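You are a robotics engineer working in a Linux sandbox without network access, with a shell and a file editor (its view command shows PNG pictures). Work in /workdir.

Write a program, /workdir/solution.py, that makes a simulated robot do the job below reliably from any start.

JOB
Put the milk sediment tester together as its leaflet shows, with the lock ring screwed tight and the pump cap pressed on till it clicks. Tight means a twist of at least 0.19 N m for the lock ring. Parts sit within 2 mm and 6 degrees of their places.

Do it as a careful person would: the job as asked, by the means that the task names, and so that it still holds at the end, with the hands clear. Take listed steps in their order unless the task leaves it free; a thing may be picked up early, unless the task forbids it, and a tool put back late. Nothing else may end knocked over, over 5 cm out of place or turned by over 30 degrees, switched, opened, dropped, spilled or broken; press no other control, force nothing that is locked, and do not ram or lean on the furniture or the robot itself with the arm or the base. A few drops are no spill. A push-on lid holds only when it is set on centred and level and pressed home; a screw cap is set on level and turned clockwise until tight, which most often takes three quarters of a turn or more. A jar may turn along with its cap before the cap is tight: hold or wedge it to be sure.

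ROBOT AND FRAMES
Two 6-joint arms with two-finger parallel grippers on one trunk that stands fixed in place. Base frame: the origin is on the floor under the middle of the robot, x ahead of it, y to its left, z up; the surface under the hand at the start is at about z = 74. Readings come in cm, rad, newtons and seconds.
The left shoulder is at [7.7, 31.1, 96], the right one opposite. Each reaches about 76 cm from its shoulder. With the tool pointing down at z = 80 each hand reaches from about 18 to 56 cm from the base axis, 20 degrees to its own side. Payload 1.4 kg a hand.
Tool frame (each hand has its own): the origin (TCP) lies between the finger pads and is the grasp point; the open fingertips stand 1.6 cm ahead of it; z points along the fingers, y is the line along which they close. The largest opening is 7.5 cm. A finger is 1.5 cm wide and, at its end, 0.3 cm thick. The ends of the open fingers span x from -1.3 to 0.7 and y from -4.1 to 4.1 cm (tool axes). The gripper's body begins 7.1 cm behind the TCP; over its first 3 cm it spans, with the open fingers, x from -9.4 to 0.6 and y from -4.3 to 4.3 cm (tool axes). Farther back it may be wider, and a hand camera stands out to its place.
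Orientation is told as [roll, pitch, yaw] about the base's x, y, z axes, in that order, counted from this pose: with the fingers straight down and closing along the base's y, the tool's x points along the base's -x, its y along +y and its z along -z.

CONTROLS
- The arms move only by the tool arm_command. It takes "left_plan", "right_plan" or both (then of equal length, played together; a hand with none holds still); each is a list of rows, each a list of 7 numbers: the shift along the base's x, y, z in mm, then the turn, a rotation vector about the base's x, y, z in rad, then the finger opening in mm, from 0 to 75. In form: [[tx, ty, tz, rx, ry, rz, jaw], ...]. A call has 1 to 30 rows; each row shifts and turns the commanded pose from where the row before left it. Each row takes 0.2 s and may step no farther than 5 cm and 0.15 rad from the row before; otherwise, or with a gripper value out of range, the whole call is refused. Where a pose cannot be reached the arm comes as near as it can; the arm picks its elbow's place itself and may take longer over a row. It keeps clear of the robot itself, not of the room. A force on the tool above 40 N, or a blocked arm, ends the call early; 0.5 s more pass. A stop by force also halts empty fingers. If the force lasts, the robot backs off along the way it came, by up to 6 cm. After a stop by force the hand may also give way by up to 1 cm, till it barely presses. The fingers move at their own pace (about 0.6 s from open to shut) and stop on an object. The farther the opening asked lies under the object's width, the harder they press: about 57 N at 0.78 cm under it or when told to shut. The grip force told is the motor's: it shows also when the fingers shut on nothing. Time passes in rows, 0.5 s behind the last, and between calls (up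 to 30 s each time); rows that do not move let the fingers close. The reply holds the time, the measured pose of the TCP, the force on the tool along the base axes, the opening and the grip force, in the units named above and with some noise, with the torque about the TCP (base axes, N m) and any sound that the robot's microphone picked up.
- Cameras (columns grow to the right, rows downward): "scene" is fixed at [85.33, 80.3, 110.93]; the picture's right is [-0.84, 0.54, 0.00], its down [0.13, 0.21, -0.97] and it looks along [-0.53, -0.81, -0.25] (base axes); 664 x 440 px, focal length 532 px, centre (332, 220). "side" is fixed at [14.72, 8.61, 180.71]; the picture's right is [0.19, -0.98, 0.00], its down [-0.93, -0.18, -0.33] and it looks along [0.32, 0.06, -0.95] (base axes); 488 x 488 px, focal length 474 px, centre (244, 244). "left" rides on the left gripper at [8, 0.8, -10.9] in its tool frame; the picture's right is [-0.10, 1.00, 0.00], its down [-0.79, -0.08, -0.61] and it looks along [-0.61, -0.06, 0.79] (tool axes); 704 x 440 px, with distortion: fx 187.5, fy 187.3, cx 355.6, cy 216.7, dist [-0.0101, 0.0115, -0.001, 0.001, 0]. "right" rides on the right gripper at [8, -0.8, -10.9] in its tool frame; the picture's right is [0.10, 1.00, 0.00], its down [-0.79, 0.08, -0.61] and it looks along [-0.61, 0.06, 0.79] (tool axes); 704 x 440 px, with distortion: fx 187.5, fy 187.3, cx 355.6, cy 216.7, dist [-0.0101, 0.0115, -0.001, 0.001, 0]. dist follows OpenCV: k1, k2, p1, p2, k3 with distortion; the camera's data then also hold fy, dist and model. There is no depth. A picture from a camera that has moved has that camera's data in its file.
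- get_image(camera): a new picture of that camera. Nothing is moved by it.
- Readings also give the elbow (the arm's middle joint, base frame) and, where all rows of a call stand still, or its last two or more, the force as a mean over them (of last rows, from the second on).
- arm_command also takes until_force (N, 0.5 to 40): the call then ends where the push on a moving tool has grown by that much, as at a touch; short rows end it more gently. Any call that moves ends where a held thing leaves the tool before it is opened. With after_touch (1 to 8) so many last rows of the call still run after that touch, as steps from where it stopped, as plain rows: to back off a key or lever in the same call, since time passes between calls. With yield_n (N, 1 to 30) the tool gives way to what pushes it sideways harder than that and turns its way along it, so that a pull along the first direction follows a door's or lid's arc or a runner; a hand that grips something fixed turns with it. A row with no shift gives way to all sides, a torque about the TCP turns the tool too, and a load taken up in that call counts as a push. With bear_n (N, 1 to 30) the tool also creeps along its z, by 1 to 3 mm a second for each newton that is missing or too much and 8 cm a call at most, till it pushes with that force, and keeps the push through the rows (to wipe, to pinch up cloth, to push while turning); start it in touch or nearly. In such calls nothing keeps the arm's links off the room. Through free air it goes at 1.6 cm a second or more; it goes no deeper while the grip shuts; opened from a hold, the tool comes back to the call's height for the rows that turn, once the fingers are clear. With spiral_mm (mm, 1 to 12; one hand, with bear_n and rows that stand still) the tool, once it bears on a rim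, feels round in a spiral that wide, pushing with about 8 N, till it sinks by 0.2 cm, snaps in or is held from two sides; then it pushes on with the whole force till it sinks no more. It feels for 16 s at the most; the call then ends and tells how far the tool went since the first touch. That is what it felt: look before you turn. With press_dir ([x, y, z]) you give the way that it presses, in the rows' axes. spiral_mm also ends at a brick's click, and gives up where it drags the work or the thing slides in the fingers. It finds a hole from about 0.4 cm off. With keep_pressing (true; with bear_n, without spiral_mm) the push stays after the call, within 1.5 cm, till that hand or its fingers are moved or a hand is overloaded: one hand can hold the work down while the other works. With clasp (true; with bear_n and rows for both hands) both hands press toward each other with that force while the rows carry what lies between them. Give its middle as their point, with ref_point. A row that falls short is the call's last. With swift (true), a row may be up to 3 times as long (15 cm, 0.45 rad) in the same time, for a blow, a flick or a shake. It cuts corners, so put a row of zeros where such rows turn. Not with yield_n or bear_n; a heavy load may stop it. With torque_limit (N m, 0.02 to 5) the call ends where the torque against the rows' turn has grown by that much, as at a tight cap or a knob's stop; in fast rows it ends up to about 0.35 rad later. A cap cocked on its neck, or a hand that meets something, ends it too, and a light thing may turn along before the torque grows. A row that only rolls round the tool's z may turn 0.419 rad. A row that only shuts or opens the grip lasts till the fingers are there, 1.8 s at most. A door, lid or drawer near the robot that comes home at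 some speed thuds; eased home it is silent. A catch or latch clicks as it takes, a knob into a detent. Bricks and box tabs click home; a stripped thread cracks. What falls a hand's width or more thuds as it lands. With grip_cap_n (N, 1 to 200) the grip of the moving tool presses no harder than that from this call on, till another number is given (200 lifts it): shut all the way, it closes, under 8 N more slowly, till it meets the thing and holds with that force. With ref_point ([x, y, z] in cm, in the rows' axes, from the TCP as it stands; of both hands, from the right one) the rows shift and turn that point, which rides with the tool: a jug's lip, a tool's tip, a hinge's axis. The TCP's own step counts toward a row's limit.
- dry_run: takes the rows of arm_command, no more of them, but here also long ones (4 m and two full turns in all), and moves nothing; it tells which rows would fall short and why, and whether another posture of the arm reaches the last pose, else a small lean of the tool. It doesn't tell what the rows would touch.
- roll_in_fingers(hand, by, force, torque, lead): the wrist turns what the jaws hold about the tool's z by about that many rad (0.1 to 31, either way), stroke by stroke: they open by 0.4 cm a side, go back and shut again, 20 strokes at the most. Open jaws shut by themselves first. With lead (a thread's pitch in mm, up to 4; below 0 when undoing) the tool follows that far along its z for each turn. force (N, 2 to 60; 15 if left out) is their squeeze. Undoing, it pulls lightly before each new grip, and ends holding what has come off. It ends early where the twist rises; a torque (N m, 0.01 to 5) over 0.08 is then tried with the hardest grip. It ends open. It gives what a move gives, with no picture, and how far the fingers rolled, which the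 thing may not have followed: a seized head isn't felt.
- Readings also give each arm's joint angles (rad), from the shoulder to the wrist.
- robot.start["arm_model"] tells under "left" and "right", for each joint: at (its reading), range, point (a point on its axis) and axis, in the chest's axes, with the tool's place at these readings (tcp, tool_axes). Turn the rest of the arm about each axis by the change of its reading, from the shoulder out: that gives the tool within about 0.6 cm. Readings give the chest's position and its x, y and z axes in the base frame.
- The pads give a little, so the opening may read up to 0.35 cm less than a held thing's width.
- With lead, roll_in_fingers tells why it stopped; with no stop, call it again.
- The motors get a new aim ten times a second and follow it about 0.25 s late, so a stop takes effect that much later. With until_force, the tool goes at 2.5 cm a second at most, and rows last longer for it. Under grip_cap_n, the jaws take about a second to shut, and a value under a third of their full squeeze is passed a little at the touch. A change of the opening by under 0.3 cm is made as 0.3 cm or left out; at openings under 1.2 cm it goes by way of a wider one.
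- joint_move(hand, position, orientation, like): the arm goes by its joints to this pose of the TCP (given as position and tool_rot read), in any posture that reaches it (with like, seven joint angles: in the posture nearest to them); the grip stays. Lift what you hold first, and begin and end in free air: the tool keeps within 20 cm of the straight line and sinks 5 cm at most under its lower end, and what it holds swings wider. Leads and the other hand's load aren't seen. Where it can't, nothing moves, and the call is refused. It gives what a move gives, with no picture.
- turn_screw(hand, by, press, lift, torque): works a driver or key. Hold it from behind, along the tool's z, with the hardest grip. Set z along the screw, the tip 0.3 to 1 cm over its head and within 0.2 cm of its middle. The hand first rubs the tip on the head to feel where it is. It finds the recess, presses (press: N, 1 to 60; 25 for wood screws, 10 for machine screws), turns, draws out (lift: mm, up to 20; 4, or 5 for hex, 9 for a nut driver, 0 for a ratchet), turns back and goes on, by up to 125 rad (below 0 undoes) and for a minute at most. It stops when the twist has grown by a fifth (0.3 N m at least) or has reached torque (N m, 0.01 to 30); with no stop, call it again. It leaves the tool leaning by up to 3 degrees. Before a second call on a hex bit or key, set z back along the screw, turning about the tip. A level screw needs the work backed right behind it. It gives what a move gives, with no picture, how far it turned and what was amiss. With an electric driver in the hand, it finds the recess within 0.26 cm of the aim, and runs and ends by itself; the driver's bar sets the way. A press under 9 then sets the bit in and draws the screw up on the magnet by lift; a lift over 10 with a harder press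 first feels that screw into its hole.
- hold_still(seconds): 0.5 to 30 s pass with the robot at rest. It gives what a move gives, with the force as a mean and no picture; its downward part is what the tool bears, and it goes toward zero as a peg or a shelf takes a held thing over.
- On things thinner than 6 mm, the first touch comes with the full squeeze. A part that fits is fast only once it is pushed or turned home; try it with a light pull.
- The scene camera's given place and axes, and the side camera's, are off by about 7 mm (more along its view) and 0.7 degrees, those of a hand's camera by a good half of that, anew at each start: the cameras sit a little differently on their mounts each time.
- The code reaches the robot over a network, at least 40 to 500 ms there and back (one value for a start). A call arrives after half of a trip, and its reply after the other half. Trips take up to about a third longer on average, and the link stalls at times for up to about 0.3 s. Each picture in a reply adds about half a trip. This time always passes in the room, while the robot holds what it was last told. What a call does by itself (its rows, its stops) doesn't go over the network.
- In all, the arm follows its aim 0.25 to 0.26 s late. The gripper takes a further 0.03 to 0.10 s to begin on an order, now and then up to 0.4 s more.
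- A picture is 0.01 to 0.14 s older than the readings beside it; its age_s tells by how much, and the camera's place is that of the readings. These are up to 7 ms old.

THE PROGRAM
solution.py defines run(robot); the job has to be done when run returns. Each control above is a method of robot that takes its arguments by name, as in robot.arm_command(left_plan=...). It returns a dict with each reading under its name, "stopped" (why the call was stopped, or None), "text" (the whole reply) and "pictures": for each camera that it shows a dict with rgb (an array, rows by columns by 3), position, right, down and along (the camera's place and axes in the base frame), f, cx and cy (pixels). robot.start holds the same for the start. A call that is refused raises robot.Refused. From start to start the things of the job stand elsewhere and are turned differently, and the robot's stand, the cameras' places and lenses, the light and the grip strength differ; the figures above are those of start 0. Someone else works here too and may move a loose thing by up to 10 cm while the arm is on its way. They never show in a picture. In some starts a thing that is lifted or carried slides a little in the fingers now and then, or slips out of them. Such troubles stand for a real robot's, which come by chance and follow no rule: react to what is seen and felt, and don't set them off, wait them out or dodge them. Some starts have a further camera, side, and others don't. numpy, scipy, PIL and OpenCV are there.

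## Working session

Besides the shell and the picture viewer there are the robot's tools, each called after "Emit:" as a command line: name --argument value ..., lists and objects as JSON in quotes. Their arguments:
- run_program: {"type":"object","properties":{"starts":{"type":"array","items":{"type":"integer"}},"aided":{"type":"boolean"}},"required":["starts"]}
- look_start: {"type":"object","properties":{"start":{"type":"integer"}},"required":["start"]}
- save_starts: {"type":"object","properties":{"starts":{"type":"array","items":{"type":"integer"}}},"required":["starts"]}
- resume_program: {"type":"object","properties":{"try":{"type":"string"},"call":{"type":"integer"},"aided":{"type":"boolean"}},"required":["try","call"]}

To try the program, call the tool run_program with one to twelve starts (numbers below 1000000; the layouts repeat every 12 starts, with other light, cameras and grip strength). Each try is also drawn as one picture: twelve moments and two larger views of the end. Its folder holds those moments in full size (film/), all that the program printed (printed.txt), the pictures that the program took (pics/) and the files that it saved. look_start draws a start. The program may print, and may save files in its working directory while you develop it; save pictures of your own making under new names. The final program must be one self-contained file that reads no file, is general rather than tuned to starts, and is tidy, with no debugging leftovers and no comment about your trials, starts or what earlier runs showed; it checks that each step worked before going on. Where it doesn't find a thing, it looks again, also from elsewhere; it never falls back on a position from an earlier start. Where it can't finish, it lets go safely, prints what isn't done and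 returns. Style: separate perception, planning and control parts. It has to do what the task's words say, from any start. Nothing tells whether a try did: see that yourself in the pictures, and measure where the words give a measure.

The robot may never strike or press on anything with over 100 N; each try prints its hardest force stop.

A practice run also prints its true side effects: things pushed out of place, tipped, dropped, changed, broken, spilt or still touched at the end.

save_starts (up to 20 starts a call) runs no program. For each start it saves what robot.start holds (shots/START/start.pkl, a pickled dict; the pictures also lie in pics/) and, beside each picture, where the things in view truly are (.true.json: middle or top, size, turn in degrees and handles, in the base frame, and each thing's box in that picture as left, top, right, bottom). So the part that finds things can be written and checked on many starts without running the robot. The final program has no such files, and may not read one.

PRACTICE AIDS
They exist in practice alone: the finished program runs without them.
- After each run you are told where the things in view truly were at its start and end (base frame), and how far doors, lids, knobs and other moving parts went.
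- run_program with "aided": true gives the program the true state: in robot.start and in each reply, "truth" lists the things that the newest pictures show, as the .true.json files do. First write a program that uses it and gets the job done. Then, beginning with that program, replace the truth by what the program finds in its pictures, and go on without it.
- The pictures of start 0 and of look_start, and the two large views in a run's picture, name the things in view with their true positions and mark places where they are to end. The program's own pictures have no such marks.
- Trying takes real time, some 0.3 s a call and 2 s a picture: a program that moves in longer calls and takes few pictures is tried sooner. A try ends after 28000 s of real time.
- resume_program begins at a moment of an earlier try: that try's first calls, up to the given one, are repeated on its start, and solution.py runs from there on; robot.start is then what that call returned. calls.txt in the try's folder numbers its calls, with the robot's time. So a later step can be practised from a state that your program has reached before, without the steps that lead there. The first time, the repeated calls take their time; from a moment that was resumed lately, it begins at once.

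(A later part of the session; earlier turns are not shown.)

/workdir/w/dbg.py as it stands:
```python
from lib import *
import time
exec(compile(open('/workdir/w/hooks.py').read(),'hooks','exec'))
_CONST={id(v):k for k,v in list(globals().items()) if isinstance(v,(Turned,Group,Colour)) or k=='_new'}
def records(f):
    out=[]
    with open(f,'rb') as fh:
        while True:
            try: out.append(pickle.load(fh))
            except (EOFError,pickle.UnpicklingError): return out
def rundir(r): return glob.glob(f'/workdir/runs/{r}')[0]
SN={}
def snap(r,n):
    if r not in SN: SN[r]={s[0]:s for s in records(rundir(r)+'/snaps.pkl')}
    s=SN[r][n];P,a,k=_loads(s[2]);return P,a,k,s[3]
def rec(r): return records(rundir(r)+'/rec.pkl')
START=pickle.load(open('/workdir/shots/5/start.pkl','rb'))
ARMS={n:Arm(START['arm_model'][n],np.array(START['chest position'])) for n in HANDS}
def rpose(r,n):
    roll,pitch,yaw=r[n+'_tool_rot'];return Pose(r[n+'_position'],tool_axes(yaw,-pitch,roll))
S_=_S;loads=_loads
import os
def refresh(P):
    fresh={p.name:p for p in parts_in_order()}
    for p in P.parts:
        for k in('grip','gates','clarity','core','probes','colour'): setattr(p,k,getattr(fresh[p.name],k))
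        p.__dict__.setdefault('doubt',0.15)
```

```bash
cd /workdir; cat src/g_control.py
```

```text
# ======================================================================================
# Control: the robot's hands
# ======================================================================================

STILL = np.zeros(6)


class Link:
    """The line to the robot. It keeps the latest readings and what has been heard."""

    def __init__(self, robot):
        self.robot, self.readings, self.sounds = robot, robot.start, []

    def call(self, name, **arguments):
        try:
            reply = getattr(self.robot, name)(**arguments)
        except self.robot.Refused as refusal:
            raise Failure(f"the robot refused {name}: {refusal}") from None
        self.sounds += [line for line in reply["text"].splitlines() if line.startswith("heard")]
        if "left_position" in reply:
            self.readings = reply
        return reply

    def rest(self, seconds=0.5):
        self.call("hold_still", seconds=seconds)

    def tool(self, name):
        roll, pitch, yaw = self.readings[name + "_tool_rot"]
        return Pose(self.readings[name + "_position"], tool_axes(yaw, -pitch, roll))


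def paced(arm, curve, speed):
    """Joint angles for the rows of a move along a curve that starts and ends gently; speed is in cm a row."""
    curve = np.vstack([np.linspace(a, b, 6, endpoint=False) for a, b in zip(curve, curve[1:])] + [curve[-1]])
    tools = arm.forward(curve)
    steps = np.array([tools[k + 1].minus(tools[k]) for k in range(len(curve) - 1)])
    effort = np.maximum(norm(steps[:, :3], axis=1) / speed, norm(steps[:, 3:], axis=1) / min(0.11, 0.06 * speed))
    effort = np.r_[0, np.cumsum(effort + 1e-9)]
    n = int(np.ceil(effort[-1])) + (2 if effort[-1] > 2 else 0)
    pace = np.minimum(np.minimum(np.arange(n) + 1, n - np.arange(n)), 3)
    at = np.r_[0, np.cumsum(pace)] / pace.sum() * effort[-1]
    return np.stack([np.interp(at, effort, joint) for joint in curve.T], 1)


class Hand:
    """One arm with its gripper and camera. Poses are true ones; joints are as the robot reads them."""
    BACKLASH = deg([0.18, 0, 0, 0, 0.2, 0])  # how far a link trails its motor
    SLIM = 1.5  # the opening at which idle fingers are least in the way

    def __init__(self, link, name):
        start = link.readings
        self.link, self.name, self.side = link, name, 1 if name == "left" else -1
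        self.arm = Arm(start["arm_model"][name], np.array(start["chest position"]))
        self.first_shot = start["pictures"][name], link.tool(name), self.opening
        self.stated_mount = link.tool(name).inverse @ View(start["pictures"][name]).pose
        self.errors = ArmErrors(self.arm, self.stated_mount)
        self.jaw, self.slack = 7.5, np.zeros(6)
        self.motors, self.heeded = self.arm.inverse(link.tool(name)), start
        self.other = self.load = None
        self.tried = []  # poses that it has worked from on the present part; another attempt prefers others

    def reading(self, what):
        return np.array(self.link.readings[f"{self.name}_{what}"], float)

    @property
    def opening(self):
        return float(self.reading("opening"))

    def heed(self, tool):
        """Take in a new reading of the tool's pose."""
        motors = self.arm.inverse(tool)
        self.slack = (self.slack + motors - self.motors).clip(-self.BACKLASH, self.BACKLASH)
        self.motors, self.heeded = motors, self.link.readings

    @property
    def joints(self):
        if self.heeded is not self.link.readings:
            self.heed(self.link.tool(self.name))
        return self.motors - self.slack

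    @property
    def pose(self):
        return self.errors.tool(self.joints)

    def picture(self):
        picture = self.link.call("get_image", camera=self.name)["pictures"][self.name]
        self.heed(self.link.tool(self.name))
        self.heed(View(picture).pose @ self.stated_mount.inverse)
        return picture

    def view(self, picture=None):
        other = Body(Gripper(self.other.opening), self.other.pose)
        return HandView(picture or self.picture(), self.errors, self.joints, Gripper(self.opening), [other])

    def calibrate_camera(self):
        self.set_jaw(self.SLIM)
        self.errors.mount = camera_mount([self.first_shot, (self.picture(), self.arm.forward(self.motors), self.opening)])

    def command(self, steps, **options):
        """Shift and turn the commanded pose by these steps. Gives the reason of a stop, if there is one."""
        rows = [[*(10 * step[:3]).tolist(), *step[3:].tolist(), 10 * self.jaw] for step in np.array(steps)]
        for k in range(0, len(rows), 30):
            stopped = self.link.call("arm_command", **{self.name + "_plan": rows[k:k + 30]}, **options)["stopped"]
            if stopped:
                return stopped

    def steps(self, curve, speed):
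        poses = self.arm.forward(paced(self.arm, curve, speed))
        return [poses[k + 1].minus(poses[k]) for k in range(len(poses.p) - 1)]

    def run_free(self, steps):
        """Make a move on which nothing should stop the hand, and in which it should keep what it holds."""
        stopped = self.command([*steps, STILL, STILL])
        if self.load is not None and not self.holds(self.load):
            raise Failure("it slipped out of the fingers")
        if stopped:
            raise Failure(f"the {self.name} arm was stopped: {stopped}")

    def move(self, curve, speed=3.0):
        self.run_free(self.steps(np.vstack([self.joints, curve]), speed))

    def glide(self, goal, speed=1.0):
        """Move the tool to a pose in a straight line."""
        start = self.pose
        step = goal.minus(start)
        shares = np.linspace(0, 1, 2 + int(norm(step[:3]) / 2))[1:]
        self.move([self.errors.readings_for(start.stepped(share * step)) for share in shares], speed)

    def settle(self, goal, tolerance):
        """Correct the command, against the joints' friction and sag, until the readings show the tool at the goal."""
        if norm(goal.p - self.pose.p) > 0.8 or norm(goal.minus(self.pose)[3:]) > 0.05:
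            self.glide(goal)
        start, asked = self.pose, np.zeros(6)
        for _ in range(10):
            miss = goal.minus(self.pose)
            askew = norm(miss[3:]) > 0.014
            if not askew and (np.abs(miss[:3]) < tolerance).all():
                break
            step = miss * np.repeat([0.85, askew], 3) / max(1, norm(miss[:3]), 10 * norm(miss[3:]))
            self.run_free([step])
            asked += step
            lag = asked - self.pose.minus(start)
            if norm(lag[:3]) > 1.0:
                self.run_free([-lag / 2] * 2)
                raise Failure("something is in the hand's way")

    def sink(self, point, rim, depth, play):
        """Lower a point of the tool to depth under the middle of a rim, in short steps that keep it in line.

        It gives up gently at whatever is in the way, and takes its weight off that again.
        """
        lag, waits = 0.0, 0
        for _ in range(40):
            offset = self.pose.apply(point) - rim
            if offset[2] < 0.04 - depth or lag > 0.75:
                break
            wait = 0 < offset[2] < 0.3 and norm(offset[:2]) > play and waits < 5
            step = 0 if wait else min(0.13 + 0.25 * abs(offset[2]), 0.6, offset[2] + depth + 0.06) + 0.3 * lag
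            self.run_free([np.r_[-0.65 * offset[:2], -step, 0, 0, 0]])
            sunk = (offset + rim - self.pose.apply(point))[2]
            lag, waits = 0 if sunk > 0.1 else lag + step - sunk, waits + wait
        if lag > 0.5:
            self.lift(lag - 0.1)

    def lift(self, height):
        self.run_free([np.r_[UP * height, 0, 0, 0]])

    def await_fingers(self):
        for _ in range(10):
            before = self.opening
            self.link.rest()
            if abs(self.opening - before) < 0.03:
                break

    def set_jaw(self, opening):
        opening = float(min(opening, 7.5))
        if abs(opening - self.jaw) > 0.01:
            options = {"grip_cap_n": 20} if opening < self.jaw else {}
            self.jaw = opening
            self.command([STILL] * 3, **options)
            self.await_fingers()

    def shut(self, force):
        self.jaw = 0.0
        self.command([STILL] * 5, grip_cap_n=force)
        self.await_fingers()

    def twist(self, axis_point):
        """The torque on the tool about an upright axis through this point, in N m."""
        lever = (self.pose.p - axis_point) / 100
        return (self.reading("ft_torque") + np.cross(lever, self.reading("wrist_force")))[2]

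    def holds(self, part):
        return -0.45 < self.opening - part.grip.width < 0.35
```

```bash
cd /workdir; cat src/h_job.py
```

```text
# ======================================================================================
# Control: the job
# ======================================================================================

class Assembler:
    # Poses from which the left hand takes in the bench: x, y, z, heading, tilt, lean. The right one mirrors them.
    SURVEY = [(31, 29, 96, 15, 10, 0), (37, 27, 92, -20, 28, -15), (36, 15, 92, 25, 15, 10),
              (33, 6, 94, -10, 16, 0), (37, 9, 93, -55, 30, 15), (30, 18, 99, -20, 35, -10)]
    PARKED = (29, 33, 99, 0, 12, 0)
    REGIONS = [(-8, 0, 1), (-3, -20, 1), (-3, 20, 1), (8, -10, 1), (8, 10, 1), (-14, -14, 1), (-14, 14, 1), (0, -33, 1), (0, 33, 1)]
    PATIENCE = 20  # steps for one part
    TWIST = 0.45  # N m beyond the joints' friction: well over the 0.19 that is asked for

    def __init__(self, robot):
        self.link, self.place = Link(robot), WorkPlace()
        self.hands = left, right = [Hand(self.link, name) for name in HANDS]
        left.other, right.other = right, left
        self.views = []  # taken since anything was last moved
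        self.random = np.random.default_rng(0)  # varies the viewpoints of repeated searches

    # ---- moving about

    def space(self, hand, other_joints=None):
        """The room for a hand; it stays over the height of any part whose place is unknown."""
        unknown = [max(part.shape.height, 2 * part.shape.radius) for part in self.place.parts if part.pose is None]
        other = ArmBulk(hand.other, hand.other.joints if other_joints is None else other_joints)
        return Space(hand, [*obstacles(self.place, hand.load), other], hand.opening, hand.load, BENCH + max([0, *unknown]))

    def travel(self, hand, goal):
        if isinstance(goal, Pose):
            goal = hand.errors.readings_for(goal)
        if np.abs(goal - hand.joints).max() < 0.03:
            return
        for joints in plan_route(self.space(hand), hand.joints, goal):
            hand.move([joints])
            if norm(hand.pose.p - hand.errors.tool(joints).p) > 1.0:
                hand.move([joints])
            if norm(hand.pose.p - hand.errors.tool(joints).p) > 2.0:
                raise Failure(f"the {hand.name} arm did not get where it was sent")

    def take_station(self, hand, station):
        x, y, z, heading, tilt, lean = station
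        self.travel(hand, Pose((x, hand.side * y, z), tool_axes(deg(hand.side * heading), deg(tilt), deg(hand.side * lean))))

    def park(self, hand):
        self.take_station(hand, self.PARKED)

    def look(self, hand):
        self.link.rest()
        return hand.view()

    # ---- finding things

    def survey(self):
        for hand in self.hands:
            hand.calibrate_camera()
            self.park(hand)
        for shift in ((0, 0, 0), (3, -4, 3)):
            for hand in self.hands:
                for station in self.SURVEY:
                    self.take_station(hand, np.add(station, (*shift, 0, 0, 0)))
                    self.views.append(self.look(hand))
                self.park(hand)
            if self.place.calibrate(self.views):
                break
        else:
            raise Failure("the tester's foot was not found")
        for part in sorted(self.place.parts, key=lambda part: (part.shape is SIEVE, -part.clarity)):
            self.place.search(part, self.views)

    def lose(self, part):
        self.place.lose(part)
        self.views = []

    def look_at(self, point):
        """Take in the surroundings of a point with each hand that can."""
        for hand in self.hands:
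            self.park(hand.other)
            hand.set_jaw(hand.SLIM)
            try:
                probe = hand.view(hand.first_shot[0])
                joints = plan_viewpoint(self.space(hand), probe, point + lattice(2, 2), self.place.things, [20, 25, 32, 40], [45, 60, 32])
            except Failure:
                continue
            self.travel(hand, joints)
            self.views.append(self.look(hand))
            self.place.locate(self.views[-1:], learn=True)

    def seek(self, part):
        """Find a part: look where it is suspected, else all over the work place."""
        place, visited, suspect = self.place, [], part.last_seen
        if suspect is not None and part is place.next_part and norm((suspect - place.foot.pose.p)[:2]) < 8:
            self.views = []
            self.look_at(place.seat_of(part).p + UP)
            if len(self.views) > 1 and self.take_stock(part, self.views) is None or part.pose is not None:
                return
        regions = list(place.foot.pose.apply(np.add(self.REGIONS, self.random.uniform(-2, 2, 3) * (1, 1, 0))))
        while True:
            if self.views:
                merit, pose = place.search(part, self.views[-14:])
                if part.pose is not None:
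                    return
                suspect = pose.apply(UP * part.core[1]) if merit > 0.45 and len(visited) < 10 else None
            if suspect is None or any(norm(suspect - point) < 4 for point in visited):
                if not regions:
                    raise Failure("it was not found")
                suspect = regions.pop(0)
            visited.append(suspect)
            self.look_at(suspect)

    # ---- picking and setting down

    def take_hold(self, part, transfer, force):
        hand, planned = transfer.hand, part.pose
        self.park(hand.other)
        grasp = planned @ transfer.hold
        hand.tried.append(grasp)
        hand.set_jaw(transfer.opening)
        self.travel(hand, grasp.shifted(6 * way_out(grasp)))
        for distance, reach in ((2.5, 1.5), (0.0, 0.6), (0.0, 0.3), (0.0, 0.3), (0.0, 0.3)):
            view = self.look(hand)
            if not self.place.track(part, [view], reach, learn=reach > 0.5):
                self.lose(part)
                self.back_off(hand, 6)
                raise Failure("it is no longer where it was seen")
            if norm(part.pose.p - planned.p) > 1.2 or angle_between(part.pose.axis, planned.axis) > deg(10):
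                self.back_off(hand, 6)
                raise Failure("it lies otherwise than it seemed")
            grasp = part.pose @ transfer.hold
            miss = grasp.shifted(distance * way_out(grasp)).minus(view.tool)
            tolerance = np.array([0.12, 0.12, min(0.12 * part.shape.height, 0.15)]) + 0.1 * distance
            if (np.abs(miss[:3]) < tolerance + 0.04).all():
                break
            hand.settle(hand.pose.stepped(miss), tolerance)
        self.views, hand.load = [], part
        part.in_hand, part.doubt = hand.pose.inverse @ part.pose, 0.6
        hand.shut(force)
        if not hand.holds(part):
            raise Failure("the fingers missed it")

    def pick(self, part, transfer):
        self.take_hold(part, transfer, part.grip.force)
        transfer.hand.glide(transfer.hand.pose.shifted(3 * UP))
        self.measure_held(transfer.hand, [transfer.hand])

    def measure_held(self, hand, lookers):
        views = [looker.view() for looker in lookers]
        if self.place.track_held(hand.load, views) < 0.28:
            raise Failure("it is not in the fingers as it should be")
        return views[0].tool

    def back_off(self, hand, distance):
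        hand.glide(hand.pose.shifted(distance * way_out(hand.pose)), 1.5)

    def let_go(self, hand, distance=4):
        part, hand.load = hand.load, None
        part.pose = hand.pose @ part.in_hand
        hand.set_jaw(max(hand.opening, part.grip.width) + 1.3)
        self.back_off(hand, distance)

    def setting(self, hand, goals, rise):
        space = Space(hand, obstacles(self.place, hand.load), hand.load.grip.width + 1.3)
        hand.tried.append(plan_setting(space, hand, hand.load, goals, rise))
        return hand.tried[-1]

    def set_down(self, hand, goals):
        """Lay the held part on the bench."""
        part = hand.load
        self.park(hand.other)
        end = self.setting(hand, goals, 3)
        self.travel(hand, end.shifted(3 * UP))
        for height in (0.6, -0.1):
            tool = self.measure_held(hand, [hand])
            goal = Body(part.shape, end @ part.in_hand)
            hand.glide(hand.pose.stepped(end.shifted(UP * (BENCH + height - lowest(goal))).minus(tool)))
        self.let_go(hand)

    # ---- fitting

    def bring_over(self, hand):
        """Carry the held part over its seat and have the other hand watch from the side. Gives the tool's axes."""
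        part, watcher = hand.load, hand.other
        rise = entry_rise(self.place, part)
        end = self.setting(hand, [self.place.seat_of(part)], rise)
        self.travel(hand, end.shifted(rise * UP))
        part.pose = hand.pose @ part.in_hand
        watcher.set_jaw(watcher.SLIM)
        sweep = [hand.errors.readings_for(end.shifted(shift)) for shift in access(end, rise)]
        targets = self.place.foot.pose.apply([2.3 * level(k) + UP * z for k in range(6) for z in (part.seat, part.seat + rise - 2)])
        loose = [thing for thing in self.place.parts if thing is not part and thing not in self.place.stack and thing.pose is not None]
        joints = plan_viewpoint(self.space(watcher, sweep), watcher.view(watcher.first_shot[0]), targets, loose,
                                [18, 21, 24, 28], [24, 14, 35], heading_of(end.R[:, 1]) - np.pi / 2)
        self.travel(watcher, joints)
        views = [self.look(watcher), hand.view()]
        self.place.locate(views, learn=True)
        self.place.check_stack(views)
        return end.R

    def offset_from(self, hand, gate):
        """Measure, with both cameras, how the held part stands to a gate. Gives the tool's pose and the offset."""
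        tool = self.measure_held(hand, [hand, hand.other])
        return tool, hand.load.pose.apply(UP * gate.own) - self.place.middle_of(gate)

    def line_up(self, hand, gate, axes):
        """Bring the held part upright and nearly in line over a gate. Gives the tool's axes for that, and the offset."""
        part = hand.load
        for _ in range(5):
            tool, offset = self.offset_from(hand, gate)
            if angle_between(axes @ part.in_hand.axis, UP) > deg(1):
                axes = rot_between(axes @ part.in_hand.axis, UP) @ axes
            if norm(offset[:2]) < 0.3 and offset[2] > 0.3 and angle_between(part.pose.axis, UP) < deg(1.8):
                return axes, offset
            over = self.place.middle_of(gate) + UP * max(offset[2], 1.0)
            goal = Pose(over - axes @ part.in_hand.apply(UP * gate.own), axes)
            hand.settle(hand.pose.stepped(goal.minus(tool)), (0.15, 0.15, 0.3))
        raise Failure("it can't be lined up")

    def pass_gate(self, hand, gate, axes):
        """Lower the held part through a gate, and try again until it is through and well centred."""
        part = hand.load
        for attempt in range(8):
            axes, offset = self.line_up(hand, gate, axes)
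            full = min(gate.depth, max(part.in_hand.local(Gripper.CORNER)[2] - 0.1, 0.15)) if part.shape is SIEVE else gate.depth
            for depth in (-0.45, full):
                if offset[2] > 0.15 - depth:
                    point = part.in_hand.apply(UP * gate.own)
                    hand.sink(point, hand.pose.apply(point) - offset, depth, gate.play)
                    offset = self.offset_from(hand, gate)[1]
            through = offset[2] < (-0.5 * full if full > 0 else 0.3)
            if through and (part.shape in (LOCK, CAP) or norm(offset[:2]) < 0.08 + 0.01 * attempt):
                return axes
            hand.lift(0.8)
        raise Failure("it does not go in")

    def take_stock(self, part, views):
        """See how a part has come to sit on the stack, and count it in if all is well. Else gives the fault."""
        if self.place.inspect(part, views) < 0.5:
            self.place.lose(part)
            return "it is not on the tester"
        fault = self.place.fault_of(part)
        if fault is None:
            self.place.add_to_stack(part)
        return fault

    def fit_in(self, hand):
        part, axes = hand.load, self.bring_over(hand)
        for gate in part.gates:
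            axes = self.pass_gate(hand, gate, axes)
        self.let_go(hand)
        fault = self.take_stock(part, [self.look(hand), hand.other.view()])
        if fault:
            raise Failure(fault)

    # ---- fastening

    def wind_up(self, hand, arc, axis_point, twist):
        """Follow an arc in small steps until the twist, measured at rest, is reached; tells whether it was."""
        for leg in zip(arc, arc[1:]):
            if hand.command(hand.steps(np.array(leg), 1.5) + [STILL] * 3):
                break
            if hand.twist(axis_point) > twist:
                return True
        return False

    def screw(self, ring):
        """Turn the ring clockwise, stroke by stroke, until it is down and tight."""
        hand, stroke = plan_strokes(self.place, ring, self.hands)
        self.park(hand.other)
        hand.set_jaw(7.5)
        start = stroke[0].shifted(UP * (ring.pose.p[2] - BENCH))
        self.travel(hand, start.shifted(6 * way_out(start)))
        snug = False
        for count in range(round(500 / len(stroke.p))):
            view, friction = self.look(hand), min(abs(hand.twist(ring.pose.p)), 0.25)
            self.place.locate([view])
            self.place.register([view], [ring.believe((0.03, 0.03, 0.2), 0.01)], learn=count == 0)
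            height = ring.pose.p[2] - self.place.foot.pose.p[2]
            hand.settle(hand.pose.stepped(stroke[0].shifted(UP * height).minus(view.tool)), (0.12, 0.12, 0.2))
            arc = hand.errors.readings_for(stroke.shifted(UP * (height - 0.1)))
            hand.shut(30)
            if not hand.holds(ring):
                break
            if not snug and height > ring.seat + 0.04:
                snug = bool(hand.command(hand.steps(arc, 1.5), torque_limit=self.TWIST))
            else:
                snug, ring.to_fasten = False, not self.wind_up(hand, arc, ring.pose.p, self.TWIST + friction)
            hand.set_jaw(7.5)
            if not ring.to_fasten:
                break
            hand.move(arc[norm(arc - hand.joints, axis=1).argmin()::-1], 2.0)
        hand.set_jaw(7.5)
        self.back_off(hand, 6)
        if ring.to_fasten or height > ring.seat + 0.3:
            ring.to_fasten = True
            self.lose(ring)
            raise Failure("it is not down and tight")

    def press(self, cap):
        """Take the cap by its collar and push it straight down until it clicks, by setting the command beyond it."""
        transfer = plan_press(self.place, cap, self.hands)
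        self.take_hold(cap, transfer, 40)
        hand, heard, force = transfer.hand, len(self.link.sounds), 0
        joints = hand.joints
        give = -0.01 * hand.arm.jacobian(joints + hand.errors.values[:6], cap.pose.p)[2] / hand.arm.STIFFNESS
        for push in range(7, 29, 3):
            stopped = hand.command(hand.steps(joints + np.outer([force, push], give), 0.8) + [STILL] * 3)
            force = 0 if stopped else push
            if stopped or len(self.link.sounds) > heard:
                break
        if force:
            hand.command(hand.steps(joints + np.outer([force, 0], give), 1.5) + [STILL] * 2)
        self.let_go(hand, 7)
        cap.to_fasten = not any("snap" in sound or "click" in sound for sound in self.link.sounds[heard:])
        if cap.to_fasten:
            self.lose(cap)
            raise Failure("it did not click")

    # ---- the sequence

    def free_hands(self):
        """Lay down what a hand still holds, and note what one has lost."""
        for hand in self.hands:
            part = hand.load
            if part is not None and hand.holds(part):
                hand.glide(hand.pose.shifted(3 * UP))
                self.set_down(hand, list(stages(self.place, part, [hand])))
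            elif part is not None:
                self.let_go(hand)
                self.lose(part)
                part.last_seen[2] = BENCH + 1.5

    def advance(self):
        """Take the next step, from whatever state the work is in."""
        self.free_hands()
        lost, part = [part for part in self.place.parts if part.pose is None], self.place.next_part
        if lost:
            self.seek(lost[0])
        elif part in self.place.stack:
            (self.screw if part.shape is LOCK else self.press)(part)
        else:
            transfer = plan_transfer(self.place, part, self.hands)
            self.pick(part, transfer)
            if transfer.stage is None:
                self.fit_in(transfer.hand)
            else:
                self.set_down(transfer.hand, [transfer.stage])

    def assemble(self):
        attempts = collections.Counter()
        while (part := self.place.next_part) is not None and attempts[part] < self.PATIENCE:
            attempts[part] += 1
            try:
                self.advance()
            except Failure as failure:
                print(f"{part.name}: {failure}")
            if part is not self.place.next_part:
                for hand in self.hands:
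                    hand.tried.clear()

    def withdraw(self):
        for action in (self.free_hands, *(functools.partial(self.park, hand) for hand in self.hands * 2)):
            try:
                action()
            except Failure as failure:
                print(f"while withdrawing: {failure}")

    def run(self):
        try:
            self.survey()
            self.assemble()
        except Failure as failure:
            print(failure)
        self.withdraw()
        undone = [part.name for part in self.place.parts if part not in self.place.stack or part.to_fasten]
        print("Not done: " + ", ".join(undone) if undone else "The tester is assembled.")


def run(robot):
    Assembler(robot).run()
```

```bash
cd /workdir; cat w/hooks.py; cat w/ed.py; cat w/scen.py; cat w/t42.py; ls w runs
```

```text
# development hooks, executed in the namespace of the solution
import pickle as _pk, io as _io, time as _time, os as _os, traceback as _tb
np.set_printoptions(precision=2,suppress=True,linewidth=200)
_G=globals()
class _P(_pk.Pickler):
    def persistent_id(s,o):
        if isinstance(o,type) and _G.get(o.__name__) is o: return ('g',o.__name__)
        if id(o) in _CONST: return ('g',_CONST[id(o)])
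        if isinstance(o,np.ndarray) and o.ndim==3 and o.shape[0]>300:
            return ('pic',_PICS.get(_sig(o))) if o.dtype==np.uint8 else ('drop',0)
        if o is _S.get('robot') and o is not None: return ('robot',0)
    def reducer_override(s,o):
        if isinstance(o,Gripper): return Gripper,(o.half*2,)
        if isinstance(o,View): return _new,(type(o),),{k:v for k,v in o.__dict__.items() if k not in('image','field','features')}
        if type(o).__name__ in _G and _G[type(o).__name__] is type(o): return _new,(type(o),),o.__dict__
        return NotImplemented
def _new(c): return object.__new__(c)
class _U(_pk.Unpickler):
    def persistent_load(s,p):
        if p[0]=='g': return _G[p[1]]
        if p[0]=='pic': return cv2.imread(p[1])[:,:,::-1].copy() if p[1] else None
        if p[0]=='robot': return _S.get('robot')
_CONST={id(v):k for k,v in list(_G.items()) if isinstance(v,(Turned,Group,Colour)) or k=='_new'}
_PICS={};_S={'truth':{},'calls':0,'n':0}
def _sig(a): return hash(a[::16,::16].tobytes())
def _dumps(o): f=_io.BytesIO();_P(f).dump(o);return f.getvalue()
def _loads(b): return _U(_io.BytesIO(b)).load()
def _log(*a):
    _print('[%d %.0fs]'%(_S['calls'],_S['A'].link.readings['time']),*a,file=_S.setdefault('log',None) or _S.__setitem__('log',open('log.txt','w')) or _S['log'],flush=True)
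import builtins as _bi
_print=_bi.print
def _both(*a): _log(*a);_print('[%d]'%_S['calls'],*a,flush=True)
def _err(part):
    t=_S['truth'].get(part.name)
    if t is None or part.pose is None: return ''
    P=_S['A'].place;s=' est-true %s tilt %.0f/%s'%(np.round((part.middle-t['centre']-_S.get('bias',0))*10,1),np.degrees(angle_between(part.pose.axis,UP)),t.get('tilt'))
    return s
def _wrap(cls,name,after=None,snap=False,before=None):
    f=getattr(cls,name)
    def g(self,*a,**k):
        if before: before(self,*a,**k)
        if snap:
            _S['n']+=1;_pk.dump((_S['n'],name,_dumps((self,a,k)),dict(_S['truth'])),_S['snap']);_S['snap'].flush()
        r=f(self,*a,**k)
        if after: after(r,self,*a,**k)
        return r
    setattr(cls,name,g)
def _install_hooks():
    def call(r,link,name,**k):
        _S['calls']+=1
        for t in r.get('truth') or []: _S['truth'][t['name']]=t
        if name=='get_image':
            c=k['camera'];_os.makedirs('im',exist_ok=True);fn=_os.path.abspath('im/%d_%s.png'%(_S['calls'],c));rgb=r['pictures'][c]['rgb'];cv2.imwrite(fn,rgb[:,:,::-1],[cv2.IMWRITE_PNG_COMPRESSION,1]);_PICS[_sig(rgb)]=fn
        if r.get('stopped'): _log('STOP',r['stopped'][:90])
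        for l in r['text'].splitlines():
            if l.startswith('heard'): _log(l)
        _pk.dump((_S['calls'],name,k,{a:b for a,b in r.items() if a not in('pictures','truth','text')}),_S['rec'])
    _wrap(Link,'call',call)
    def off(P,part): return '%s'%np.round((part.pose.p-P.seat_of(part).p)*10,1)
    _wrap(WorkPlace,'calibrate',lambda r,P,v:_log('#%d calibrate'%_S['n'],r and P.foot.pose.p,P.leaflet is not None),True)
    _wrap(WorkPlace,'search',lambda r,P,p,v,*a:_log('#%d search'%_S['n'],p.name,len(v),'%.2f'%r[0],r[1] and r[1].p,_err(p)),True)
    _wrap(WorkPlace,'track',lambda r,P,p,v,*a,**k:_log('#%d track'%_S['n'],p.name,r,'%.2f'%p.merit(v,P.others(p)),_err(p)),True)
    def held(r,P,p,v):
        t=_S['truth'].get(p.name);tr=''
        if t: tr='true off %s'%np.round((np.array(t['centre'])-UP*(p.shape.height/2+p.seat)-_S['foot'](P))*10,1)
        _log('#%d held'%_S['n'],p.name[:6],'%.2f'%r,'off',off(P,p),'tilt %.1f/%s'%(np.degrees(angle_between(p.pose.axis,UP)),t and t.get('tilt')),tr if len(v)>1 else _err(p),'in hand',p.in_hand.p)
    _wrap(WorkPlace,'track_held',held,True)
    _wrap(WorkPlace,'inspect',held if 0 else lambda r,P,p,v:held(r,P,p,v),True)
    def foot(P):
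        c=P.foot.pose.p.copy();c[2]=74
        if abs(heading_of(P.foot.pose.R[:,0]))<0.1: c[:2]=np.round(c[:2])
        return c
    _S['foot']=foot
    def tr(r,*a):
        g=a[1].pose@r.hold;_log('PLAN',a[1].name,r.hand.name,'hd %.0f tilt %.0f'%(np.degrees(heading_of(g.R[:,1]))-90,np.degrees(angle_between(g.axis,-UP))),'stage',r.stage and r.stage.p)
    f=_G['plan_transfer']
    def pt(*a): r=f(*a);tr(r,*a);return r
    _G['plan_transfer']=pt
    _wrap(Hand,'shut',lambda r,h,f:_log('shut',h.name,h.opening,*(['ring %.2f'%(_S['A'].place.parts[5].pose.p[2]-BENCH)] if h.load is None else [])))
    _wrap(WorkPlace,'check_stack',before=lambda P,v:P.stack and _log('top merit %.2f'%P.stack[-1].merit(v,P.others(P.stack[-1]))))
    def ck(A):
        part=A.place.next_part;tag='%s%s'%(part.name.split()[0],'F' if part in A.place.stack else '');_log('==== checkpoint',tag)
        open('ck_%d.pkl'%_S['calls'],'wb').write(_pk.dumps((_dumps(A),_S['calls'],_S['truth'],_PICS)))
    _wrap(Assembler,'advance',before=ck)
    _wrap(Assembler,'wind_up',lambda r,A,h,arc,p,t:_log('wind_up',r,'need %.2f'%t,'got %.2f'%h.twist(p)))
    if '_extra_hooks' in _G: _extra_hooks()
def _run(robot,resume=None):
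    _G['print']=_both;_install_hooks();_S.update(robot=robot,snap=open('snaps.pkl','wb'),rec=open('rec.pkl','wb'));t0=_time.time()
    for t in robot.start.get('truth') or []: _S['truth'][t['name']]=t
    if resume:
        b,_S['calls'],tr,pics=_pk.load(open(resume,'rb'));_PICS.update(pics);_S['truth']={**tr,**_S['truth']};A=_loads(b)
        for h in A.hands: _PICS[_sig(h.first_shot[0]['rgb'])]=[v for v in pics.values() if v.endswith('0_%s.png'%h.name)][0]
        fresh={p.name:p for p in parts_in_order()}
        for p in A.place.parts:
            for k in('grip','gates','clarity','core','probes','colour'): setattr(p,k,getattr(fresh[p.name],k))
            p.__dict__.setdefault('to_fasten',p.shape in(LOCK,CAP))
        for p in A.place.parts: p.__dict__.setdefault('doubt',.6)
        for h in A.hands: h.__dict__.setdefault('tried',[])
        A.__dict__.setdefault('random',np.random.default_rng(0))
        Assembler.survey=lambda s:None
    else:
        _os.makedirs('im',exist_ok=True)
        for c in HANDS:
            fn=_os.path.abspath('im/0_%s.png'%c);rgb=robot.start['pictures'][c]['rgb'];cv2.imwrite(fn,rgb[:,:,::-1]);_PICS[_sig(rgb)]=fn
        A=Assembler(robot)
    _S['A']=A
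    try: A.run()
    except _Done: pass
    except Exception: _tb.print_exc(file=__import__('sys').stdout)
    if _S['truth'] and A.place.foot is not None:
        _both('TRUE off',*['%s %s'%(p.name[:4],np.round((np.array(_S['truth'][p.name]['centre'])-UP*(p.shape.height/2+p.seat)-_S['foot'](A.place))*10).astype(int)) for p in A.place.parts if p.name in _S['truth']])
    _S['rec'].flush();_both('END real %.0fs cpu %.0fs stack %d'%(_time.time()-t0,_time.process_time(),len(A.place.stack)))
class _Done(BaseException): pass
def sub(f,old,new):
    p='/workdir/src/'+f+'.py' if '/' not in f else f;s=open(p).read();assert s.count(old)==1,(f,s.count(old),old[:60]);open(p,'w').write(s.replace(old,new))
def between(f,a,b,new):
    p='/workdir/src/'+f+'.py' if '/' not in f else f;s=open(p).read();assert s.count(a)==1,(a,s.count(a));i=s.index(a);j=s.index(b,i) if b else len(s);open(p,'w').write(s[:i]+new+s[j:])
from dbg import *
class H:
    def __init__(s,name,errors): s.name,s.side,s.errors,s.arm,s.tried=name,1 if name=='left' else -1,errors,errors.arm,[]
def scene(k):
    run='033_start%d'%(120+k);P,a,kw,T=snap(run,8);refresh(P);views=a[1]
    hands=[H('left',views[0].errors),H('right',views[-1].errors)]
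    for p in P.parts:
        t=T[p.name];c=np.array(t['centre'],float);ax=UP
        if p.shape is CAP: ax=p.pose.axis
        elif t['tilt']>10:
            loc=P.tray.pose.local(c);ax=level(heading_of(P.tray.pose.R@(loc*(1,1,0))))*np.sin(deg(t['tilt']))+UP*np.cos(deg(t['tilt']))
        if p.pose is None or p.shape is SIEVE: p.pose=Pose(c-ax*p.shape.height/2,rot_between(UP,ax))
    return P,hands
def describe(part,r):
    g=part.pose@r.hold
    return '%s hd %4.0f tilt %3.0f ang %3.0f%s'%(r.hand.name[0],wrapped(heading_of(g.R[:,1])-np.pi/2)*57.3,np.degrees(angle_between(g.axis,-UP)),np.degrees(angle_between(r.hold.axis,-UP)),' STAGE' if r.stage else '')
from scen import *
for k in map(int,sys.argv[1:]):
    P,hands=scene(k);o=[];t0=time.time()
    for p in P.parts:
        if p.shape in (INSERT,BARREL):
            for w in P.parts[5:]:
                L=P.at_turn_of(w);a=best_transfer(L,w,hands)
                if a.cost>5:
                    b=best_transfer(P,w,hands,L);o.append('[%s later %.1f now %.1f %s]'%(w.name[:4],a.cost,b.cost,describe(w,b) if np.isfinite(b.cost) else ''))
        for n in range(3):
            r=best_transfer(P,p,hands)
            if not np.isfinite(r.cost): o.append('%s: NO WAY'%p.name[:4]);break
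            o.append('%s %.1f'%(p.name[:4],r.cost)+(' '+describe(p,r) if r.cost>3 else ''))
            if r.stage is None: break
            p.pose=r.stage
        p.pose=P.seat_of(p);P.stack.append(p)
    print(k,' | '.join(o),'%.0fs'%(time.time()-t0),flush=True)
runs:
002_start5
003_start5
004_start5
005_start5
006_start5
007_start5
008_start5
009_start5
010_start5
011_start5
012_start5
013_start5
014_start5
015_start5
016_start5
017_start5
018_start5
019_start3
019_start5
020_start0
020_start1
020_start10
020_start11
020_start2
020_start3
020_start4
020_start5
020_start6
020_start7
020_start8
020_start9
021_start1
021_start6
021_start9
022_start5
023_start5
024_start5
025_start5
026_start3
026_start5
027_start3
028_start5
029_start5
030_start5
031_start0
031_start3
031_start4
031_start5
032_start1
032_start2
032_start4
032_start6
033_start120
033_start121
033_start122
033_start123
033_start124
033_start125
033_start126
033_start127
033_start128
033_start129
033_start130
033_start131
034_start6
035_start0

w:
__pycache__
a.png
b.png
build.sh
cache
dbg.py
dev.py
e1.py
ed.py
fing.py
fitk.py
geo1.py
geo2.py
hooks.py
kba.py
kin.py
lib.py
mech.py
mont.py
o1.txt
o2.txt
off.py
ortho.py
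plot.py
reg.py
right.png
scen.py
scene.png
sfm.py
side.png
t1.py
t10.py
t11.py
t12.py
t13.py
t14.py
t15.py
t16.py
t17.py
t2.py
t20.py
t21.py
t22.py
t23.py
t24.py
t25.py
t26.py
t27.py
t28.py
t29.py
t3.py
t30.py
t31.py
t32.py
t33.py
t34.py
t35.py
t36.py
t37.py
t38.py
t39.py
t4.py
t40.py
t41.py
t42.py
t43.py
t44.py
t5.py
t6.py
t7.py
t8.py
t9.py
x1.py
x2.py
x_funnel.py
x_press.py
x_slide.py
x_survey.py
x_tip.py
x_twist.py
```

View /workdir/start0/pics/000_scene.png

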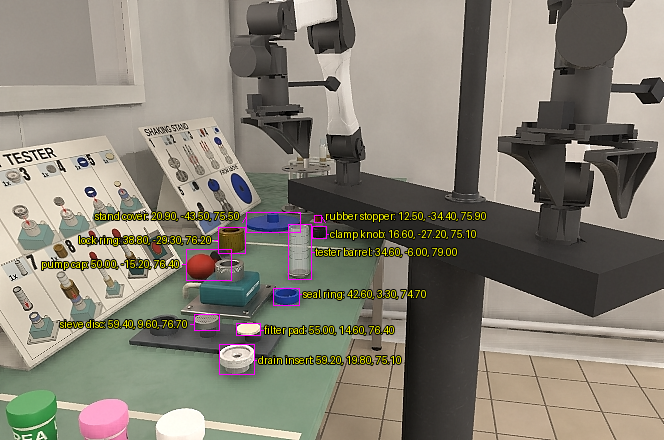

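```bash
cd /workdir; cat w/dbg.py w/t25.py w/t32.py w/t39.py w/t40.py; ls runs/032_start6 runs/034_start6; ls shots/6 shots/6/pics
```

```text
from lib import *
import time
exec(compile(open('/workdir/w/hooks.py').read(),'hooks','exec'))
_CONST={id(v):k for k,v in list(globals().items()) if isinstance(v,(Turned,Group,Colour)) or k=='_new'}
def records(f):
    out=[]
    with open(f,'rb') as fh:
        while True:
            try: out.append(pickle.load(fh))
            except (EOFError,pickle.UnpicklingError): return out
def rundir(r): return glob.glob(f'/workdir/runs/{r}')[0]
SN={}
def snap(r,n):
    if r not in SN: SN[r]={s[0]:s for s in records(rundir(r)+'/snaps.pkl')}
    s=SN[r][n];P,a,k=_loads(s[2]);return P,a,k,s[3]
def rec(r): return records(rundir(r)+'/rec.pkl')
START=pickle.load(open('/workdir/shots/5/start.pkl','rb'))
ARMS={n:Arm(START['arm_model'][n],np.array(START['chest position'])) for n in HANDS}
def rpose(r,n):
    roll,pitch,yaw=r[n+'_tool_rot'];return Pose(r[n+'_position'],tool_axes(yaw,-pitch,roll))
S_=_S;loads=_loads
import os
def refresh(P):
    fresh={p.name:p for p in parts_in_order()}
    for p in P.parts:
        for k in('grip','gates','clarity','core','probes','colour'): setattr(p,k,getattr(fresh[p.name],k))
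        p.__dict__.setdefault('doubt',0.15)
from dbg import *
# show snapshots: run n1 n2 ...   (each view plain and with overlay)
ims=[];half=float(os.environ.get('H',0));size=int(os.environ.get('S',300))
for n in map(int,sys.argv[2:]):
    P,a,k,T=snap(sys.argv[1],n);name=SN[sys.argv[1]][n][1];part,views=a[:2];refresh(P)
    r=getattr(P,name)(*a,**k);sc=P.others(part)
    t=T.get(part.name)
    if part.pose is None: part.pose=r[1]
    print(n,name,r if name!='search' else r[0],'edges %.2f n=%.0f'%agreement(views,part,sc),'colour %.2f'%part.colour.votes(views,part.pose.apply(part.probes),sc,True).mean(),t and (part.middle-t['centre'])*10,t and t['tilt'])
    for v in views[:2]:
        o=[Outline(v,b,P.things) for b in P.things]
        for oo in ((),o): ims.append(zoomv(v,part.middle,half or max(3.5,part.shape.height*.7),oo,size))
mont(ims,min(len(ims),4),'a.png')
from dbg import *
# re-run snapshots of some kinds: est - true, less the run's median
import collections
for run in sys.argv[1].split(','):
  snap(run,1);rows=[]
  for n,s in SN[run].items():
    if s[1] not in sys.argv[2].split(',') or (len(sys.argv)>3 and not int(sys.argv[3])<=n<=int(sys.argv[4])): continue
    P,a,k,T=snap(run,n);refresh(P);part,views=a[:2];t=time.time()
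    if s[1] in('inspect','search'): a=a[:2]
    r=getattr(P,s[1])(*a,**k)
    if part.pose is None: print(n,'none');continue
    rows.append((n,s[1],part.name[:6],len(views),part.merit(views,P.others(part)),(part.middle-T[part.name]['centre'])*10,time.time()-t))
  E=np.array([r[5] for r in rows]);m=np.median(E,0);d=norm(E-m,axis=1)
  print(run,len(rows),'median',m,'dev pct50/90',np.percentile(d,(50,90)),'time %.1f'%np.mean([r[6] for r in rows]))
  for r,x in zip(rows,d):
    if x>float(os.environ.get('T',2.5)): print('  ',*r[:4],'%.2f'%r[4],(r[5]-m).round(1))
  for kind in sorted({r[1] for r in rows}): print('  ',kind,*['%s %.2f/%.2f'%(nm[:4],*np.percentile([r[4] for r in rows if r[1]==kind and r[2]==nm],(10,50))) for nm in dict.fromkeys(r[2] for r in rows if r[1]==kind)])
from dbg import *
ims=[]
for run in sys.argv[1].split(','):
    n=int(sys.argv[2])
    P,a,k,T=snap(run,n);refresh(P);part,views=a[:2]
    t=T[part.name];c=np.array(t['centre']);sc=P.others(part)
    r=P.search(part,views);part.pose=r[1]
    print(run,'%.2f'%r[0],(part.middle-c)*10,'tilt %.0f/%d'%(np.degrees(angle_between(part.pose.axis,UP)),t['tilt']),P.tray.pose.local(c))
    near=best_views(views,c,sc,6)
    for v in near[:6:2]: ims+=[zoomv(v,c,3.5,[],210),zoomv(v,c,3.5,[Outline(v,part,sc),Outline(v,P.tray,sc+[part])],210)]
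mont(ims,6,'a.png')
from dbg import *
ims=[]
for run in sys.argv[1].split(','):
    n=int(sys.argv[2])
    P,a,k,T=snap(run,n);refresh(P);part,views=a[:2]
    t=T[part.name];c=np.array(t['centre']);sc=P.others(part)
    loc=P.tray.pose.local(c);az=heading_of(P.tray.pose.R@(loc*(1,1,0)));ax=level(az)*np.sin(deg(t['tilt']))+UP*np.cos(deg(t['tilt']))
    b=Body(SIEVE,Pose(c-.5*ax,rot_between(UP,ax)));near=best_views(views,c,sc,6)
    m0=part.merits(near,[b],sc)[0];fit(near,[b],[b.believe(.5,.1)],(3,2,1.5),sc)
    print(run,'true %.2f fit %.2f'%(m0,part.merits(near,[b],sc)[0]),(b.pose.apply(UP*.5)-c)*10,np.degrees(angle_between(ax,b.pose.axis)),plausibility(part,b.pose,sc),[round(part.merits([v],[b],sc)[0],2) for v in near])
    for v in near[:6:2]: ims+=[zoomv(v,c,3,[Outline(v,b,sc)],210)]
    r=P.search(part,views);part.pose=r[1];near=best_views(views,part.middle,sc,6);print('   found %.2f'%r[0],part.middle,[round(part.merits([v],[part],sc)[0],2) for v in near])
    for v in near[:6:2]: ims+=[zoomv(v,part.middle,3,[Outline(v,part,sc)],210)]
mont(ims,6,'a.png')
runs/032_start6:
calls.txt
ck_193.pkl
ck_244.pkl
ck_259.pkl
ck_274.pkl
ck_290.pkl
ck_300.pkl
ck_310.pkl
ck_320.pkl
ck_335.pkl
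ck_345.pkl
ck_363.pkl
ck_384.pkl
ck_400.pkl
ck_421.pkl
ck_437.pkl
ck_439.pkl
ck_452.pkl
ck_46.pkl
ck_468.pkl
ck_489.pkl
ck_519.pkl
ck_53.pkl
ck_532.pkl
ck_62.pkl
film
film.png
im
log.txt
pics
printed.txt
rec.pkl
snaps.pkl
solution.py

runs/034_start6:
calls.txt
film
film.png
im
log.txt
pics
printed.txt
rec.pkl
snaps.pkl
solution.py
shots/6:
pics
start.pkl

shots/6/pics:
000_left.json
000_left.png
000_left.true.json
000_right.json
000_right.png
000_right.true.json
000_scene.json
000_scene.png
000_scene.true.json
000_side.json
000_side.png
000_side.true.json
```

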